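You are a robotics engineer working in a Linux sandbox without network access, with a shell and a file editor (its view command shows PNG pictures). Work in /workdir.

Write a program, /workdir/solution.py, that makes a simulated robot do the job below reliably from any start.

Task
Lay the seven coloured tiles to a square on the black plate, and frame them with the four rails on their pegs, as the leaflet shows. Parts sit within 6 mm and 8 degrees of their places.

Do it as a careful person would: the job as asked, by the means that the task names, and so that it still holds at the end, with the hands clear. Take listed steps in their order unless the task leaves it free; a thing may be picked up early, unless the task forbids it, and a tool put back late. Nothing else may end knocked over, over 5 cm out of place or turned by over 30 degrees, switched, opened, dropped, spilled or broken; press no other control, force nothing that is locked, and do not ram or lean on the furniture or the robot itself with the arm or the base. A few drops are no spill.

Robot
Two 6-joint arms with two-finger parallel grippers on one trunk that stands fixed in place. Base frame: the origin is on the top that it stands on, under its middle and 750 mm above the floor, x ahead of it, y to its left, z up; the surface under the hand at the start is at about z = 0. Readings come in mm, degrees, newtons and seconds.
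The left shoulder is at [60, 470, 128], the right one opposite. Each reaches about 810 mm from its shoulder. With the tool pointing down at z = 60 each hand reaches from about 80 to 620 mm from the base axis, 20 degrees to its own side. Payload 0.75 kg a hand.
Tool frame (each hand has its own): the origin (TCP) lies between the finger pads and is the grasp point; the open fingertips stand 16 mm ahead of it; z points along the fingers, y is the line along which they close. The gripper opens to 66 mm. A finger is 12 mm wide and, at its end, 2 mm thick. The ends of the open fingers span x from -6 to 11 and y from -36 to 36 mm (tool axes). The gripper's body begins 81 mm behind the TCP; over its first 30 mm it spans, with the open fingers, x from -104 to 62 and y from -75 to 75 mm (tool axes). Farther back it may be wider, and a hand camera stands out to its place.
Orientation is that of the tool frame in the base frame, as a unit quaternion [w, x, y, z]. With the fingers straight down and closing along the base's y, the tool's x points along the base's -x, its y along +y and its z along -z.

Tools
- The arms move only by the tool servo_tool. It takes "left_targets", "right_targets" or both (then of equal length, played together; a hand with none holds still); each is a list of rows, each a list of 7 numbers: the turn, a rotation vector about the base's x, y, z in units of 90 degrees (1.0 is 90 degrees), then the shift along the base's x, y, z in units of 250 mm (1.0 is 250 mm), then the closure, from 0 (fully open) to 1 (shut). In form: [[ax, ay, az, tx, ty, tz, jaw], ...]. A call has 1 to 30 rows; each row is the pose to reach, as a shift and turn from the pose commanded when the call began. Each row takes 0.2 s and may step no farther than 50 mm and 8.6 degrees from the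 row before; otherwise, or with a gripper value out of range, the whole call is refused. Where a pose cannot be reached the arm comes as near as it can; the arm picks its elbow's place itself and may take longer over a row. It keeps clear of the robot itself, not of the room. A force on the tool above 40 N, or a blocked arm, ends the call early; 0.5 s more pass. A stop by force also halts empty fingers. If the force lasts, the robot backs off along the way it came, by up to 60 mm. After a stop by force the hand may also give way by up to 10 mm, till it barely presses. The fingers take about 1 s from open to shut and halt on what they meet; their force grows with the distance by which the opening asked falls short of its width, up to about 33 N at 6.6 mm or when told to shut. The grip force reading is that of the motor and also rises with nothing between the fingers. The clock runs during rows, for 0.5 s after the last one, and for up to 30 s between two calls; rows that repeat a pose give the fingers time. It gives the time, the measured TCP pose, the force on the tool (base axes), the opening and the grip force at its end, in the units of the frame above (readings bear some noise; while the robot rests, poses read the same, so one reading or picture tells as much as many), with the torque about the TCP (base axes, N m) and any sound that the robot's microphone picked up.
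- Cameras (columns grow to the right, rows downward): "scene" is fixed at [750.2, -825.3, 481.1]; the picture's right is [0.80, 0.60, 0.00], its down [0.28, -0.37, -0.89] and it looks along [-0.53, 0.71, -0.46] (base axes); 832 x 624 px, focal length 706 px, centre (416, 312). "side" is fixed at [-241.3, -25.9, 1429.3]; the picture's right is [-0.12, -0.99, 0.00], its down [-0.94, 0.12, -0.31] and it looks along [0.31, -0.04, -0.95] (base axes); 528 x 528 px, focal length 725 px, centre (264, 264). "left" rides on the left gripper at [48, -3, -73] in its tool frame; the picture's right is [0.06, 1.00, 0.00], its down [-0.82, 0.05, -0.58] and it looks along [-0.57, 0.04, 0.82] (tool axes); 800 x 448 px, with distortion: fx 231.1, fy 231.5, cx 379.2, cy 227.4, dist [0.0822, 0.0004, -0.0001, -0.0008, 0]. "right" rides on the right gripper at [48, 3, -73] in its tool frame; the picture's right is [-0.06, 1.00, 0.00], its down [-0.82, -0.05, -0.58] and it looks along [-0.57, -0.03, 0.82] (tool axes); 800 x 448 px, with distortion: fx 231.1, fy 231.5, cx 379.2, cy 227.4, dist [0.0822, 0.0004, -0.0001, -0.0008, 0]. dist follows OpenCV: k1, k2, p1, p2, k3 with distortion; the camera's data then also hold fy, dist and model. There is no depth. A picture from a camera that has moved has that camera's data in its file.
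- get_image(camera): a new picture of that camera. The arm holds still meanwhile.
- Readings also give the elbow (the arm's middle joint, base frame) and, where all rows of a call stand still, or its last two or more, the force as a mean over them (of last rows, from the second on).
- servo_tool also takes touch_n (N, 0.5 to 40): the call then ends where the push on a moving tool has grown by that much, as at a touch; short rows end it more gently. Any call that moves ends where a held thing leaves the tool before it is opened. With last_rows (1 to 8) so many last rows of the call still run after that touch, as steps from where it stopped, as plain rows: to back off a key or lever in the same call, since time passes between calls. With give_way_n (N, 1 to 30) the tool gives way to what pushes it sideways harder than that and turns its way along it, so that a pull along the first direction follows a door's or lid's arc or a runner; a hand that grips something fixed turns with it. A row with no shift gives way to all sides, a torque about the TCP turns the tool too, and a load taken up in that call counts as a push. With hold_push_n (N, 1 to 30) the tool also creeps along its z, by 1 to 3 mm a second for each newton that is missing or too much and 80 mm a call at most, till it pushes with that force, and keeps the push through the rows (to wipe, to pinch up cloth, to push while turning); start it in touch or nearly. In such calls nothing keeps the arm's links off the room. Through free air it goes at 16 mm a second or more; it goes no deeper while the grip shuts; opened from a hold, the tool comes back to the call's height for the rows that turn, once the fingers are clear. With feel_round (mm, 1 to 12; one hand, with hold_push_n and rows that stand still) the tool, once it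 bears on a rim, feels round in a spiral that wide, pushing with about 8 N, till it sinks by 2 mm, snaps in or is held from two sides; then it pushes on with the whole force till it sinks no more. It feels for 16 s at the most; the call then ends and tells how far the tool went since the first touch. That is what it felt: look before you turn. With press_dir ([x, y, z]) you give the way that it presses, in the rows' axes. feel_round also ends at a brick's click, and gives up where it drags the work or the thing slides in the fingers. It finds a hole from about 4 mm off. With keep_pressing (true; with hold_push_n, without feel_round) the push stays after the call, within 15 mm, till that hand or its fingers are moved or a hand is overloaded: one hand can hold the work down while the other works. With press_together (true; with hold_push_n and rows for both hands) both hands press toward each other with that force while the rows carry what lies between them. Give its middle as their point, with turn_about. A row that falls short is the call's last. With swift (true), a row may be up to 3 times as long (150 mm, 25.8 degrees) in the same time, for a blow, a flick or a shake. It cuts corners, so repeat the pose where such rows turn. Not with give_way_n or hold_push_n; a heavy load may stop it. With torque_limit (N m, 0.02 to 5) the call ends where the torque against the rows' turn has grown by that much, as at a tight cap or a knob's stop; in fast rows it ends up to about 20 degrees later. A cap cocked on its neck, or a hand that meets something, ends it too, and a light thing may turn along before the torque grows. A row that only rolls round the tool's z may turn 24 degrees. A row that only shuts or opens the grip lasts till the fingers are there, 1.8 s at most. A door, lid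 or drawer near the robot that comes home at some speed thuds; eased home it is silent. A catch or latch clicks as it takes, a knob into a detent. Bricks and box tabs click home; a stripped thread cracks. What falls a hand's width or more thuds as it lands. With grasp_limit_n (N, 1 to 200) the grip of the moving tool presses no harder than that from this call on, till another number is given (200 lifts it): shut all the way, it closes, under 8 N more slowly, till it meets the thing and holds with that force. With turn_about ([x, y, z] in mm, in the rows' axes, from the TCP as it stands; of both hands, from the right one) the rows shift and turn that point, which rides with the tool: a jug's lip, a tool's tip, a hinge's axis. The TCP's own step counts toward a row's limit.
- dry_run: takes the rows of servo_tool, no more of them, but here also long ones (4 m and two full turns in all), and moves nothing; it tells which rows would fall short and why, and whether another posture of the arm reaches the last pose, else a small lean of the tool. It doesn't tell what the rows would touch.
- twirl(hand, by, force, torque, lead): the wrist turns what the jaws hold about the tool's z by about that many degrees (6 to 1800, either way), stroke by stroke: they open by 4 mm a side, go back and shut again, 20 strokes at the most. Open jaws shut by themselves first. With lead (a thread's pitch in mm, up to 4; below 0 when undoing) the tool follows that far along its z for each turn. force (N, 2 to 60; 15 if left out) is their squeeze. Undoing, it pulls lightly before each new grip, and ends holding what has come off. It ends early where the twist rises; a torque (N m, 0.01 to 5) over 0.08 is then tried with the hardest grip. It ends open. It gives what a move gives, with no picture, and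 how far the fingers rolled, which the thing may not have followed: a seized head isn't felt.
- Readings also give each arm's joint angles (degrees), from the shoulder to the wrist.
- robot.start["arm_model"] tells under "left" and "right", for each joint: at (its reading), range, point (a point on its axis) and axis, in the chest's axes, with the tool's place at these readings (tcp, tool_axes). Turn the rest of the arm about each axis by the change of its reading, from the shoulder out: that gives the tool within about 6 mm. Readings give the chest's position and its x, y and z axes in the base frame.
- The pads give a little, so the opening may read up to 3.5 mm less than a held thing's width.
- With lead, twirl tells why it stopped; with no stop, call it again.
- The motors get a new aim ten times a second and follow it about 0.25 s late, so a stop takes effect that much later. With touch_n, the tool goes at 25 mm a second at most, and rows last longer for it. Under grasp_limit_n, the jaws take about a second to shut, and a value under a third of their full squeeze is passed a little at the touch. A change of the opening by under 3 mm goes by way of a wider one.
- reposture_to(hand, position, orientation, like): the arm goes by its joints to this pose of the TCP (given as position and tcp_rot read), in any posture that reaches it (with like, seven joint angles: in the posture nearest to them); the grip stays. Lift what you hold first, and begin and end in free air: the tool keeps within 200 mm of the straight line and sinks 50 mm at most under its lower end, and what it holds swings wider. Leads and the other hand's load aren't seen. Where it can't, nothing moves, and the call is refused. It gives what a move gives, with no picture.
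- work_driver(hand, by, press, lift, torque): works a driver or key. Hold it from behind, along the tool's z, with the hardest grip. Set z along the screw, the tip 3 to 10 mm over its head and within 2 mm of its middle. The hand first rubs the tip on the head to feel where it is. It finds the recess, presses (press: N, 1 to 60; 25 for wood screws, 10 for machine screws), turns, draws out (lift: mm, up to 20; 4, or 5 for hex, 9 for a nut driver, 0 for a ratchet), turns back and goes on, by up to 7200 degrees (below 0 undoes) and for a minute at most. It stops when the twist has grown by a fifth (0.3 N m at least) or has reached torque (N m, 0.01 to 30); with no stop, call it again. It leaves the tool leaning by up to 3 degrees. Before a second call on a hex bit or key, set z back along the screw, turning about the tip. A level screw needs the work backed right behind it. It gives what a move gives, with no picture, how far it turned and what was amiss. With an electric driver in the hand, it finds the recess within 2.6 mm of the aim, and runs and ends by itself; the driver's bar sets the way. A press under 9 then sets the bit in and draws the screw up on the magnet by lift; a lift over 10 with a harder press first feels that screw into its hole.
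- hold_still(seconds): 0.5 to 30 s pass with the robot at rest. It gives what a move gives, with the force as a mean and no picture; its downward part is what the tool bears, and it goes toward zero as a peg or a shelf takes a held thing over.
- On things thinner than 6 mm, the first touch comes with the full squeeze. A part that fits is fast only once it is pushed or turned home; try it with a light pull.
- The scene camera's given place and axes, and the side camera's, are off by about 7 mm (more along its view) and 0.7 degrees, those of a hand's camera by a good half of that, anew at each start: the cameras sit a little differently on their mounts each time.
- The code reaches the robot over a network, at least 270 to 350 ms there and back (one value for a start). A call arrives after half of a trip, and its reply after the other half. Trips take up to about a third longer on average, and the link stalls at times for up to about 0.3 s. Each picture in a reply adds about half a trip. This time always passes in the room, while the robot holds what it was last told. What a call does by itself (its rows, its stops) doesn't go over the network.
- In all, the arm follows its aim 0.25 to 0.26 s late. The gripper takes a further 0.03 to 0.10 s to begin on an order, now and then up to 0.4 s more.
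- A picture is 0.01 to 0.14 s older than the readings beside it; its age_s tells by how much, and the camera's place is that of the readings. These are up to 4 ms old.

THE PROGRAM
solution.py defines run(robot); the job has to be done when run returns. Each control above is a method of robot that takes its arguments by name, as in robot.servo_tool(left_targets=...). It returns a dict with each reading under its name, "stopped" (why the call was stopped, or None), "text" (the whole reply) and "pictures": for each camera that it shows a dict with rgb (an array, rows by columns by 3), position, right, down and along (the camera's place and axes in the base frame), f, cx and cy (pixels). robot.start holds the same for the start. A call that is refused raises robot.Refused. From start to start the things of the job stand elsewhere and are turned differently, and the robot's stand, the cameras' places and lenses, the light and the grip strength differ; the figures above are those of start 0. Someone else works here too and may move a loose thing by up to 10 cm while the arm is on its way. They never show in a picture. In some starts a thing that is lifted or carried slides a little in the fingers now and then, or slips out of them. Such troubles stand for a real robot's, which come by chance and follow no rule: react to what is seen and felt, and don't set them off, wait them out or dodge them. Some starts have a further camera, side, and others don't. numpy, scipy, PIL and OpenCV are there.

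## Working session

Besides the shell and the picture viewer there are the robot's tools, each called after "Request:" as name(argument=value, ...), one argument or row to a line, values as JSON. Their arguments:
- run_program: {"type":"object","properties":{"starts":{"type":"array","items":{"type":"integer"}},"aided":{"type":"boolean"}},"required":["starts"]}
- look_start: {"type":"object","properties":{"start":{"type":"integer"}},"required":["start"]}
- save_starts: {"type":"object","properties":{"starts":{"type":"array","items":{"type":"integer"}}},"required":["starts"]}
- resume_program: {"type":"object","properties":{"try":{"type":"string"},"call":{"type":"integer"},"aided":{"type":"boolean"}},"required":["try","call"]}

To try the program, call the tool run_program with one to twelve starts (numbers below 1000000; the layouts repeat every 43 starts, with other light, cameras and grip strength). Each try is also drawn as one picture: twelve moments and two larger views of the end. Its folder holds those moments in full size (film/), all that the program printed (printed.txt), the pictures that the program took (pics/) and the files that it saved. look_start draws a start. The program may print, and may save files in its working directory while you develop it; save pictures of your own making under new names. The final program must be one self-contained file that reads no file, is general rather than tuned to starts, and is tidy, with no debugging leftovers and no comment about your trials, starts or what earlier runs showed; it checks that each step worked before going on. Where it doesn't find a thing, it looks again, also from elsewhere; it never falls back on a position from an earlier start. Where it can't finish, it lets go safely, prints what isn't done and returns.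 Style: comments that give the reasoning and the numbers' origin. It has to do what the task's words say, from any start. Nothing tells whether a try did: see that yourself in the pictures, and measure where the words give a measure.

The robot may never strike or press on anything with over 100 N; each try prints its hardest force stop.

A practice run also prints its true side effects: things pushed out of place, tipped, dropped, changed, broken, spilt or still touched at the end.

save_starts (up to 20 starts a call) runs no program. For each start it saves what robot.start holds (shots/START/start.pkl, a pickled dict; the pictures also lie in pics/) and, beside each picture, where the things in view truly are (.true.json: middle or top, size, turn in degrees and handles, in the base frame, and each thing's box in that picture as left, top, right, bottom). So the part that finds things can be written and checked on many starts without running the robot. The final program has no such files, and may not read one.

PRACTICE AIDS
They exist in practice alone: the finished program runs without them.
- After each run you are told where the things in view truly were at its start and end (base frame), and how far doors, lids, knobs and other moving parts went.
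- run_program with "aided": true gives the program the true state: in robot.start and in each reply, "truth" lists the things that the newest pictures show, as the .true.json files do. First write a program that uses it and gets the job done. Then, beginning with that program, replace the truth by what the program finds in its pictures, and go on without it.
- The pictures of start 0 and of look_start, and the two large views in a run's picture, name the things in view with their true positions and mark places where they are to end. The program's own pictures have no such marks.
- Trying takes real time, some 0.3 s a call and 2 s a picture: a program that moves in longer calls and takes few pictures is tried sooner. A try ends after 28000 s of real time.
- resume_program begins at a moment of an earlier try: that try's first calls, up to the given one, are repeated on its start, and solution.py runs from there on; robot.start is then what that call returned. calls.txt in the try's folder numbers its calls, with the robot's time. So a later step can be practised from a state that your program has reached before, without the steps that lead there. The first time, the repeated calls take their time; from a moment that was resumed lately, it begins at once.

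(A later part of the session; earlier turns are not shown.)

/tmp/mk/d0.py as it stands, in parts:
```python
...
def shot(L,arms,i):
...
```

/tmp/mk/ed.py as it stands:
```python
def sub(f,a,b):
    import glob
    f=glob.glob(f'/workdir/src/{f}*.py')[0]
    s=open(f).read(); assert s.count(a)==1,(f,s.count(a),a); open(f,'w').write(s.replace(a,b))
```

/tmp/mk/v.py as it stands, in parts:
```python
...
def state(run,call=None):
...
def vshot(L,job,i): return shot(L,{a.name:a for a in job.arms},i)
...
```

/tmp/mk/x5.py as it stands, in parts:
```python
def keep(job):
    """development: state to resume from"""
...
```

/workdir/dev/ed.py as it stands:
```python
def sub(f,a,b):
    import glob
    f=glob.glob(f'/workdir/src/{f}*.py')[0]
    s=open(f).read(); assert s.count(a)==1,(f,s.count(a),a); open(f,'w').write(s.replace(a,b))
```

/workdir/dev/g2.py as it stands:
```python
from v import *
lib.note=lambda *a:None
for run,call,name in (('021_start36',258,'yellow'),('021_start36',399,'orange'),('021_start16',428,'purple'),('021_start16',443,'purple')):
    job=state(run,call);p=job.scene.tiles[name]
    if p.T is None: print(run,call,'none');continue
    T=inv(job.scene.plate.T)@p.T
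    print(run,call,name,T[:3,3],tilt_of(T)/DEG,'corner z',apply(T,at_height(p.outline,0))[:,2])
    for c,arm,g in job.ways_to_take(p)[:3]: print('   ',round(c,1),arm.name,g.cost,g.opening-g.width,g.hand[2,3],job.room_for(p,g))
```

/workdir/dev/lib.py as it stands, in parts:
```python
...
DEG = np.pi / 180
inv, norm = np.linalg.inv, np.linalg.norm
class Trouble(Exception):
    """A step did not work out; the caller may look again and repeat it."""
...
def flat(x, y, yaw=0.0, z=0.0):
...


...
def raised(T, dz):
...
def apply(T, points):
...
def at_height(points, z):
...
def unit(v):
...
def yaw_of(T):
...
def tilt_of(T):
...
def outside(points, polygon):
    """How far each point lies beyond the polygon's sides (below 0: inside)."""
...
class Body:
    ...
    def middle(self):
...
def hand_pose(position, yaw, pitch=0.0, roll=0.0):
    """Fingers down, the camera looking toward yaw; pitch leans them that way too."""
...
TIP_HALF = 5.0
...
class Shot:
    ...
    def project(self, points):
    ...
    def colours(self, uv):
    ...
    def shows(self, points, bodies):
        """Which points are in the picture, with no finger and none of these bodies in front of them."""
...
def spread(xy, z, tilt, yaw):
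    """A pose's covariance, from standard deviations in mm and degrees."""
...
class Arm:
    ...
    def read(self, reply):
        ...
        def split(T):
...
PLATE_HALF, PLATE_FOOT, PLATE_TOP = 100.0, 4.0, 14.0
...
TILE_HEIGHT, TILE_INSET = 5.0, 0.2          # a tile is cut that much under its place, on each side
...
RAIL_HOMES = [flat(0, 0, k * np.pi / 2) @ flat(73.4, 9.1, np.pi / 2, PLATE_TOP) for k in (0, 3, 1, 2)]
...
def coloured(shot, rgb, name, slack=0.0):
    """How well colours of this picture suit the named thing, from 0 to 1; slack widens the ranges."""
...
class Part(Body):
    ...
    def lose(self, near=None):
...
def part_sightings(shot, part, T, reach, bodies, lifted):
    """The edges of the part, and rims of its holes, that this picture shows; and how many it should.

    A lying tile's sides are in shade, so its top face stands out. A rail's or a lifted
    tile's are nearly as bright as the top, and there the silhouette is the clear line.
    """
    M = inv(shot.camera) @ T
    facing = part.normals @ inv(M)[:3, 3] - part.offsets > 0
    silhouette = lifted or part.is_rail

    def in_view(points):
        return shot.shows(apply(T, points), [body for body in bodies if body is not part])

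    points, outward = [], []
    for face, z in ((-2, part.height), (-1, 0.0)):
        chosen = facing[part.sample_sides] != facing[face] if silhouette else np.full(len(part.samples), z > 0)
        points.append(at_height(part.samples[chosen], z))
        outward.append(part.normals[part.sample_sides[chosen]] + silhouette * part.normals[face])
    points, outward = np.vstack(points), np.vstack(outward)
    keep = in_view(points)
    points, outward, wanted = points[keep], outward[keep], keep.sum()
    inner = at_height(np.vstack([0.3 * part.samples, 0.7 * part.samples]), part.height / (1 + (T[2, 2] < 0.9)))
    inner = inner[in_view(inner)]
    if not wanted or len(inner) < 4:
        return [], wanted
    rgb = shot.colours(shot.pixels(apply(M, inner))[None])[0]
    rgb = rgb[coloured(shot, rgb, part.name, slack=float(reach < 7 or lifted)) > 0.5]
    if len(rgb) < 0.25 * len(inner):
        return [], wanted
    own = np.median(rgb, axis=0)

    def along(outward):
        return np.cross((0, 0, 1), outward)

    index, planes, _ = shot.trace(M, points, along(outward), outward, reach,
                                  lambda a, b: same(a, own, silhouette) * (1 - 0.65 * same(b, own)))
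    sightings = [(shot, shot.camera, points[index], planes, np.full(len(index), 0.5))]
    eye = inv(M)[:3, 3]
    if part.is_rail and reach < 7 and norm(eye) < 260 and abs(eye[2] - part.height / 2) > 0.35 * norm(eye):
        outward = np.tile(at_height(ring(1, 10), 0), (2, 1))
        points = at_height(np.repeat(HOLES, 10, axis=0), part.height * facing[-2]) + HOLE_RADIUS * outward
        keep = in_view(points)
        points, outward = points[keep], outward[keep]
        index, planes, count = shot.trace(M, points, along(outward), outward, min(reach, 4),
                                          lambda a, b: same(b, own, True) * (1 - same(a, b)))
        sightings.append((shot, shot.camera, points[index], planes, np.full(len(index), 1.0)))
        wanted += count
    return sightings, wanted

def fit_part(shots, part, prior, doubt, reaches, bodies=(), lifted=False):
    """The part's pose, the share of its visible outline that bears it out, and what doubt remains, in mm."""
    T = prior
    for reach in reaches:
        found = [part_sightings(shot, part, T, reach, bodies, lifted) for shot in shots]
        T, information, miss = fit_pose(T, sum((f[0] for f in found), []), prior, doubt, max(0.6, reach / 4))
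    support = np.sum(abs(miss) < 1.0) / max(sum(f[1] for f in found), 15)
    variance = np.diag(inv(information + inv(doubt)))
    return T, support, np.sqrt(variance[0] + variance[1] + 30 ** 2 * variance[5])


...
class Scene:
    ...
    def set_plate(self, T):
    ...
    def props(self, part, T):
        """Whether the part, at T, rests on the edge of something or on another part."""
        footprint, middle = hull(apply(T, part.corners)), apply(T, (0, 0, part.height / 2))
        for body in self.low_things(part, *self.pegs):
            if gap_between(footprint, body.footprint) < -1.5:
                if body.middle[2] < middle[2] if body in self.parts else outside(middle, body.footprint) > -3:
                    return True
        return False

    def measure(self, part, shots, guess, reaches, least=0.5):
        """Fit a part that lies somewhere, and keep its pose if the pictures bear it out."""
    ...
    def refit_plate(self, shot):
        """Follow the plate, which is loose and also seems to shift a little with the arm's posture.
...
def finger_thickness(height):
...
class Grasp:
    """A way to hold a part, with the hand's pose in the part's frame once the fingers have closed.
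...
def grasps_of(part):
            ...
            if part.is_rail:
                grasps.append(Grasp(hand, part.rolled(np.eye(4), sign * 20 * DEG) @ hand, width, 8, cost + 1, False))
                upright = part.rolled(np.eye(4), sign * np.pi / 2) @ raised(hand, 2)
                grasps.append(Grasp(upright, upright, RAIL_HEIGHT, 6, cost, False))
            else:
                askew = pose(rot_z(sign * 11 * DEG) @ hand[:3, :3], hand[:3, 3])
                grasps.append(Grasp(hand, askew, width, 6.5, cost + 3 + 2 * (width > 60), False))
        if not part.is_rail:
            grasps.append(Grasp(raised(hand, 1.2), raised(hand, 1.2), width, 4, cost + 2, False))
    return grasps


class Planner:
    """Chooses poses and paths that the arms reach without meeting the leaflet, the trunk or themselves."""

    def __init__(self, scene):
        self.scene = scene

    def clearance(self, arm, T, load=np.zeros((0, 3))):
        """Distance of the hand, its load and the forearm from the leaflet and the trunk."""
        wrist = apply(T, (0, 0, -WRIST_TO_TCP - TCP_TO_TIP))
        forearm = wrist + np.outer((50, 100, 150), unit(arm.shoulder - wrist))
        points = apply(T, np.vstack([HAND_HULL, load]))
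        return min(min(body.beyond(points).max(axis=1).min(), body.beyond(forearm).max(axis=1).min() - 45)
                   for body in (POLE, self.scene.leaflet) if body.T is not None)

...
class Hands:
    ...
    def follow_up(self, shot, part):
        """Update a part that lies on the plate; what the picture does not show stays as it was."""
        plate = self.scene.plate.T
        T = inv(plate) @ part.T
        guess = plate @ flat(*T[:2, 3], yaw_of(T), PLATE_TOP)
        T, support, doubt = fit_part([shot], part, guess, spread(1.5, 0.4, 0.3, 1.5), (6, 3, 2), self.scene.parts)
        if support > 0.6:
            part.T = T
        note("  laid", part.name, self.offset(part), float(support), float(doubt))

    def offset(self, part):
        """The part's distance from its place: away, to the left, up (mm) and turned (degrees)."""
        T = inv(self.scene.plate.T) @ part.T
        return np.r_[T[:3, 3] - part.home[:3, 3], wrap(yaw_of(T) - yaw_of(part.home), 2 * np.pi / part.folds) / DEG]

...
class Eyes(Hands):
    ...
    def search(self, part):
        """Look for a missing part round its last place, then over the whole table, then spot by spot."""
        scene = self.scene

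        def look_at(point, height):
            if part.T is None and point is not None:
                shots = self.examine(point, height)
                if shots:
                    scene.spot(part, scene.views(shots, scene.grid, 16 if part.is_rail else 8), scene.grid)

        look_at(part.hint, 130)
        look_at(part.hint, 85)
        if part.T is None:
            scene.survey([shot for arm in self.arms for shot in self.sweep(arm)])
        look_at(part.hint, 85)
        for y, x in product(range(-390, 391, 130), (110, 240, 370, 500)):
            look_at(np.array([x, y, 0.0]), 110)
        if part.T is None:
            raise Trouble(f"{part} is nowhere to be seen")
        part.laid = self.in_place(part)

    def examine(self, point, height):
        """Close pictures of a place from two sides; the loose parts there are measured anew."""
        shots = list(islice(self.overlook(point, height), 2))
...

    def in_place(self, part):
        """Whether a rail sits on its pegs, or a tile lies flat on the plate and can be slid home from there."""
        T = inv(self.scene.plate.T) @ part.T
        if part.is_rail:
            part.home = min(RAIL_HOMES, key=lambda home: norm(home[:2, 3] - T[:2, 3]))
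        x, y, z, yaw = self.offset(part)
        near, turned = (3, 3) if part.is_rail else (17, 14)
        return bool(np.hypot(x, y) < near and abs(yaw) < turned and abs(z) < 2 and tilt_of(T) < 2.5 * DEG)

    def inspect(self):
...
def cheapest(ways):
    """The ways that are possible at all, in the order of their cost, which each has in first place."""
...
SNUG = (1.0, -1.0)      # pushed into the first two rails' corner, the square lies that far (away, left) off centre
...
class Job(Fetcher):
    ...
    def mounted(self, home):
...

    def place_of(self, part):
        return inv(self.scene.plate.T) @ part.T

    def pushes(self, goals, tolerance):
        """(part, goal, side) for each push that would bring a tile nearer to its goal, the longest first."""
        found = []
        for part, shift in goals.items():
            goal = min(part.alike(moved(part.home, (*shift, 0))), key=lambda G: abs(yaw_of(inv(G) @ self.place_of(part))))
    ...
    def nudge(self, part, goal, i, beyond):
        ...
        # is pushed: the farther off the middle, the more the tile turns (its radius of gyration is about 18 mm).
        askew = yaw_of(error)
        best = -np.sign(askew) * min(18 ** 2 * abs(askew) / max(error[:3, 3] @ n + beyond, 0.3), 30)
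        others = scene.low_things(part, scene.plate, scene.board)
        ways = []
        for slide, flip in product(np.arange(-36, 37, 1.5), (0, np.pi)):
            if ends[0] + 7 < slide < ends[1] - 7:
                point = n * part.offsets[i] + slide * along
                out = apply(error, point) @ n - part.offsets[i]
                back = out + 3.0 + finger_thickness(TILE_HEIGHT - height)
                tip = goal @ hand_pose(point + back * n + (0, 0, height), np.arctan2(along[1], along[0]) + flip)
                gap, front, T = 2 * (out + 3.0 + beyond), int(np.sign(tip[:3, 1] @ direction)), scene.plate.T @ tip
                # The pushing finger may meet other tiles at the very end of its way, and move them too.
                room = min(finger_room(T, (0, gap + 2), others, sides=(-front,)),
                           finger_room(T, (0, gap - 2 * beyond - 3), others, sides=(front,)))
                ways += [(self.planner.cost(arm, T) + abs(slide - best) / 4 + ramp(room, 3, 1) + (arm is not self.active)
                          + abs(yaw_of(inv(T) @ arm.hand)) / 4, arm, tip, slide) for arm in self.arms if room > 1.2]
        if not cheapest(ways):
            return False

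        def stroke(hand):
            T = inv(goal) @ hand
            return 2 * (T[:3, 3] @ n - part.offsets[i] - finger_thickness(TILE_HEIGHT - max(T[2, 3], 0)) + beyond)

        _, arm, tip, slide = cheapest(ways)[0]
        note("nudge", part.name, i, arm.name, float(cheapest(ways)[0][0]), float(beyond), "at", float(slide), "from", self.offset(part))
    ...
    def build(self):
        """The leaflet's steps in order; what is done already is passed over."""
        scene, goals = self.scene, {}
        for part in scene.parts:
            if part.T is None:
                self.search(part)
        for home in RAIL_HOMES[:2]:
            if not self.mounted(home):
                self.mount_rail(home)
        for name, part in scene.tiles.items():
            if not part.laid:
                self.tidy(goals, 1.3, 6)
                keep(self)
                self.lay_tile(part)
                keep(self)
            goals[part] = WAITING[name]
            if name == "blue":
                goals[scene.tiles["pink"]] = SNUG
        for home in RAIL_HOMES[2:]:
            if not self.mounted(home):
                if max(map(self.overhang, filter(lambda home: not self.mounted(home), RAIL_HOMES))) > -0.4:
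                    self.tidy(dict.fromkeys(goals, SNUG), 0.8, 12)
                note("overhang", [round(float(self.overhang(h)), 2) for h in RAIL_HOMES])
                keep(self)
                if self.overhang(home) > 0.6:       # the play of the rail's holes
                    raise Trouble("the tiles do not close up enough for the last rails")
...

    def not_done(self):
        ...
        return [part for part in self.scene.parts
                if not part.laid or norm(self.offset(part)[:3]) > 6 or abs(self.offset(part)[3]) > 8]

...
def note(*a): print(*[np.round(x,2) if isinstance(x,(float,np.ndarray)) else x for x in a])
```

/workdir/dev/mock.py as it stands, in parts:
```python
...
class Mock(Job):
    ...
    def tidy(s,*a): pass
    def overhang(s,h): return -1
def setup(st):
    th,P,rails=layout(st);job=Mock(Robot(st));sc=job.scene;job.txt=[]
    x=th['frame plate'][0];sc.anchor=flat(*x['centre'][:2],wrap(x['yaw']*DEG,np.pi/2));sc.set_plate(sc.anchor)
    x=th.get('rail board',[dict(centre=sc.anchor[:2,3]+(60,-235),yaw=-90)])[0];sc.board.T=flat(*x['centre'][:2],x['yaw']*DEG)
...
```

```bash
cd /workdir; python3 - <<'E'
import sys;sys.path.insert(0,'dev')
from ed import sub
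sub('p5','''    keep = in_view(points)
    points, outward, wanted = points[keep], outward[keep], keep.sum()
''','''    # Where something nearer to the camera comes close to an edge, its outline would pass for that edge.
    clear = in_view(points) & in_view(points + 2.5 * outward * (1, 1, 0) * np.sign((eye - points) * outward @ (1, 1, 0))[:, None])
    points, outward, wanted = points[clear], outward[clear], clear.sum()
''')
sub('p5','''    facing = part.normals @ inv(M)[:3, 3] - part.offsets > 0
''','''    eye = inv(M)[:3, 3]
    facing = part.normals @ eye - part.offsets > 0
''')
sub('p5','''    eye = inv(M)[:3, 3]
    if part.is_rail and reach''','''    if part.is_rail and reach''')
sub('p5','''        keep = in_view(points)
        points, outward = points[keep], outward[keep]
''','''        clear = in_view(points)
        points, outward = points[clear], outward[clear]
''')
sub('p5','''def fit_part(''','''def covers(shots, part, bodies):
    """Whether the part's colour is there, all over the face that it is taken to show."""
    points = apply(part.T, at_height(np.vstack([0.4 * part.samples, 0.8 * part.samples]), part.height))
    found = [coloured(shot, shot.colours(shot.project(points)[None])[0], part.name, slack=1.0)
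             [shot.shows(points, [body for body in bodies if body is not part])] for shot in shots]
    return bool(found) and np.mean(np.concatenate(found + [[0]]) > 0.5) > 0.8


def fit_part(''')
sub('p6','''                if body.middle[2] < middle[2] if body in self.parts else outside(middle, body.footprint) > -3:
                    return True
''','''                if body not in self.parts:
                    if outside(middle, body.footprint) > -3:
                        return True
                elif body.middle[2] < middle[2] or body.laid > part.laid:
                    return True
''')
sub('p9','''            part.laid = self.in_place(part)
            if part in unsure:
                part.lose()
''','''            part.laid = self.in_place(part)
            if part in unsure and not covers(shots, part, scene.parts):
                part.lose()
''')
sub('p9','''    def in_place(self, part):
        """Whether a rail sits on its pegs, or a tile lies flat on the plate and can be slid home from there."""
        T = inv(self.scene.plate.T) @ part.T
        if part.is_rail:
            part.home = min(RAIL_HOMES, key=lambda home: norm(home[:2, 3] - T[:2, 3]))
        x, y, z, yaw = self.offset(part)
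        near, turned = (3, 3) if part.is_rail else (17, 14)
        return bool(np.hypot(x, y) < near and abs(yaw) < turned and abs(z) < 2 and tilt_of(T) < 2.5 * DEG)
''','''    def lies_flat(self, part):
        return abs(self.offset(part)[2]) < 2.3 and tilt_of(self.place_of(part)) < 2.5 * DEG

    def in_place(self, part):
        """Whether a rail sits on its pegs, or a tile can be slid home; its edge may still ride on a neighbour."""
        if part.is_rail:
            part.home = min(RAIL_HOMES, key=lambda home: norm(home[:2, 3] - self.place_of(part)[:2, 3]))
        x, y, z, yaw = self.offset(part)
        if part.is_rail:
            return bool(np.hypot(x, y) < 3 and abs(yaw) < 3 and self.lies_flat(part))
        return bool(np.hypot(x, y) < 17 and abs(yaw) < 15 and abs(z) < 4 and tilt_of(part.T) < 12 * DEG)
''')
sub('pb','''    def place_of(self, part):
        return inv(self.scene.plate.T) @ part.T

''','')
sub('p8','''    def offset(self, part):
        """The part's distance from its place: away, to the left, up (mm) and turned (degrees)."""
        T = inv(self.scene.plate.T) @ part.T
''','''    def place_of(self, part):
        return inv(self.scene.plate.T) @ part.T

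    def offset(self, part):
        """The part's distance from its place: away, to the left, up (mm) and turned (degrees)."""
        T = self.place_of(part)
''')
sub('p8','''        plate = self.scene.plate.T
        T = inv(plate) @ part.T
        guess = plate @ flat(*T[:2, 3], yaw_of(T), PLATE_TOP)
        T, support, doubt = fit_part([shot], part, guess, spread(1.5, 0.4, 0.3, 1.5), (6, 3, 2), self.scene.parts)
        if support > 0.6:
            part.T = T
        note("  laid", part.name, self.offset(part), float(support), float(doubt))
''','''        T = self.place_of(part)
        guess = self.scene.plate.T @ flat(*T[:2, 3], yaw_of(T), PLATE_TOP)
        fit, support, _ = fit_part([shot], part, guess, spread(1.5, 0.4, 0.3, 1.5), (6, 3, 2), self.scene.parts)
        if support > 0.6 and tilt_of(T) < 2.5 * DEG:
            part.T = fit
        note("  laid", part.name, self.offset(part), float(support))
''')
sub('pb','''                out = apply(error, point) @ n - part.offsets[i]
                back = out + 3.0 + finger_thickness(TILE_HEIGHT - height)
                tip = goal @ hand_pose(point + back * n + (0, 0, height), np.arctan2(along[1], along[0]) + flip)
''','''                out = apply(error, point) @ n - part.offsets[i]
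                back = out + 3.0 + finger_thickness(TILE_HEIGHT - height)
                lift = 0 if self.lies_flat(part) else max(apply(error, point)[2], 0)      # where it rides on a neighbour
                tip = goal @ hand_pose(point + back * n + (0, 0, height + lift), np.arctan2(along[1], along[0]) + flip)
''')
sub('pb','''arm, tip, slide) for arm in self.arms if room > 1.2]''','''arm, tip, lift, slide) for arm in self.arms if room > 1.2]''')
sub('pb','''finger_thickness(TILE_HEIGHT - max(T[2, 3], 0)) + beyond)

        _, arm, tip, slide = cheapest(ways)[0]''','''finger_thickness(TILE_HEIGHT + lift - T[2, 3]) + beyond)

        _, arm, tip, lift, slide = cheapest(ways)[0]''')
sub('pb','''            else:
                break

    def overhang''','''            else:
                break
        for part in goals:
            if not self.lies_flat(part):
                part.laid = False
                raise Trouble(f"{part} does not lie flat")

    def overhang''')
sub('pb','''                if max(map(self.overhang, filter(lambda home: not self.mounted(home), RAIL_HOMES))) > -0.4:
                    self.tidy(dict.fromkeys(goals, SNUG), 0.8, 12)
''','''                wide = any(self.overhang(place) > -0.4 for place in RAIL_HOMES if not self.mounted(place))
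                self.tidy(dict.fromkeys(goals, SNUG), 0.8 if wide else 4, 12)
''')
sub('pb','''                if not part.laid or norm(self.offset(part)[:3]) > 6 or abs(self.offset(part)[3]) > 8]''','''                if not (part.laid and norm(self.offset(part)[:3]) < 6 and abs(self.offset(part)[3]) < 8)]''')
sub('p7','''            grasps.append(Grasp(raised(hand, 1.2), raised(hand, 1.2), width, 4, cost + 2, False))
    return grasps
''','''            grasps.append(Grasp(raised(hand, 1.2), raised(hand, 1.2), width, 4, cost + 2, False))
    return grasps + pinches_of(part)


def pinches_of(part):
    """Across a sharp corner of a tile: its sides meet at 45 degrees, which the pads' friction holds."""
    grasps = []
    for corner, a, b in zip(part.outline, np.roll(part.outline, 1, axis=0), np.roll(part.outline, -1, axis=0)):
        inward, leg = unit(unit(a - corner) + unit(b - corner)), min(norm(a - corner), norm(b - corner))
        if inward @ unit(a - corner) > 0.9:
            for depth, flip, pitch in product((0.4 * leg, 0.65 * leg), (0, np.pi), (0, 25 * DEG, -25 * DEG)):
                hand = hand_pose((*corner + depth * inward, 2.2 + TIP_HALF * abs(np.sin(pitch))),
                                 np.arctan2(inward[1], inward[0]) + flip, pitch)
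                width = 2 * (depth + TIP_HALF) * np.tan(22.5 * DEG)
                grasps.append(Grasp(hand, hand, width, 3.5, 4.5 + abs(pitch) / (8 * DEG), False))
    return grasps
''')
E
./build.sh dev/x5.py; python3 dev/g2.py | tail -8; cat > dev/g3.py <<'E'
# replay every inspect of a run offline
from v import *
import re
run=sys.argv[1];L=log(run);N=open(f'runs/{run}/notes.txt').read().split('\n')
lib.note=lambda *a:None
for call in map(int,sys.argv[2:]):
    job=state(run,call);sc=job.scene
    idx=[i for i in range(call-4,call+1) if L[i][0]=='get_image'][-2:]
    if run.endswith('36') and call==689:
        r=[r for r in sc.rails if not r.laid][0];r.T=sc.plate.T@RAIL_HOMES[3];r.laid=True
    shots=[]
    for i in idx:
        sh=vshot(L,job,i);sc.refit_plate(sh);sh.camera=sc.anchor@inv(sc.plate.T)@sh.camera;sc.set_plate(sc.anchor);shots.append(sh)
    for p in sc.parts:
        if p.laid:
            b=job.offset(p);ok=sc.measure(p,shots,p.T,(9,6,4,2,2),0.6);print(call,idx,p.name,ok,b,job.offset(p),covers(shots,p,sc.parts))
E
python3 dev/g3.py 021_start36 689 615
```

```text
021_start16 428 purple [ 1.7  78.24 16.59] 5.667935734076158 corner z [19.18 18.41 12.2 ]
    4.5 left 4.5 7.0 2.2 5.827786699794963
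    4.5 left 4.5 7.0 2.2 5.827786699794952
    4.5 left 4.5 7.0 2.2 5.155046711455036
021_start16 443 purple [ 1.92 78.21 14.11] 0.012498219098499106 corner z [14.12 14.12 14.1 ]
    4.5 left 4.5 7.0 2.2 6.923783420091251
    4.5 left 4.5 7.0 2.2 6.474967031851836
    5.1 left 4.5 7.0 2.2 6.923783420091251Traceback (most recent call last):
  File "/workdir/dev/g3.py", line 10, in <module>
    r=[r for r in sc.rails if not r.laid][0];r.T=sc.plate.T@RAIL_HOMES[3];r.laid=True
      ~~~~~~~~~~~~~~~~~~~~~~~~~~~~~~~~~~~^^^
IndexError: list index out of range
```

```bash
cd /workdir && ls && wc -l src/* && cat dev/g3.py && cat build.sh
```

```text
__pycache__
build.sh
dev
pics
resume.sh
runs
sheet.py
shots
solution.py
src
start0
tab.py
v
   205 src/p1_geometry.py
   179 src/p2_camera.py
   181 src/p3_arm.py
   154 src/p4_plate.py
   157 src/p5_parts.py
   201 src/p6_scene.py
   164 src/p7_reach.py
   239 src/p8_hands.py
   169 src/p9_eyes.py
   103 src/pa_fetch.py
   281 src/pb_job.py
  2033 total
# replay every inspect of a run offline
from v import *
import re
run=sys.argv[1];L=log(run);N=open(f'runs/{run}/notes.txt').read().split('\n')
lib.note=lambda *a:None
for call in map(int,sys.argv[2:]):
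    job=state(run,call);sc=job.scene
    idx=[i for i in range(call-4,call+1) if L[i][0]=='get_image'][-2:]
    if run.endswith('36') and call==689:
        r=[r for r in sc.rails if not r.laid][0];r.T=sc.plate.T@RAIL_HOMES[3];r.laid=True
    shots=[]
    for i in idx:
        sh=vshot(L,job,i);sc.refit_plate(sh);sh.camera=sc.anchor@inv(sc.plate.T)@sh.camera;sc.set_plate(sc.anchor);shots.append(sh)
    for p in sc.parts:
        if p.laid:
            b=job.offset(p);ok=sc.measure(p,shots,p.T,(9,6,4,2,2),0.6);print(call,idx,p.name,ok,b,job.offset(p),covers(shots,p,sc.parts))
#!/bin/bash
# usage: build.sh [experiment file]  -> dev build; build.sh final -> clean build
cd /workdir
if [ "$1" = final ]; then cat src/p*.py | grep -v -E '^ *(note|keep)\(' > solution.py; else cat src/p*.py $1 dev/rec.py > solution.py; fi
cat src/p*.py > dev/lib.py; printf '\ndef note(*a): print(*[np.round(x,2) if isinstance(x,(float,np.ndarray)) else x for x in a])\n' >> dev/lib.py
python3 -m py_compile solution.py
```

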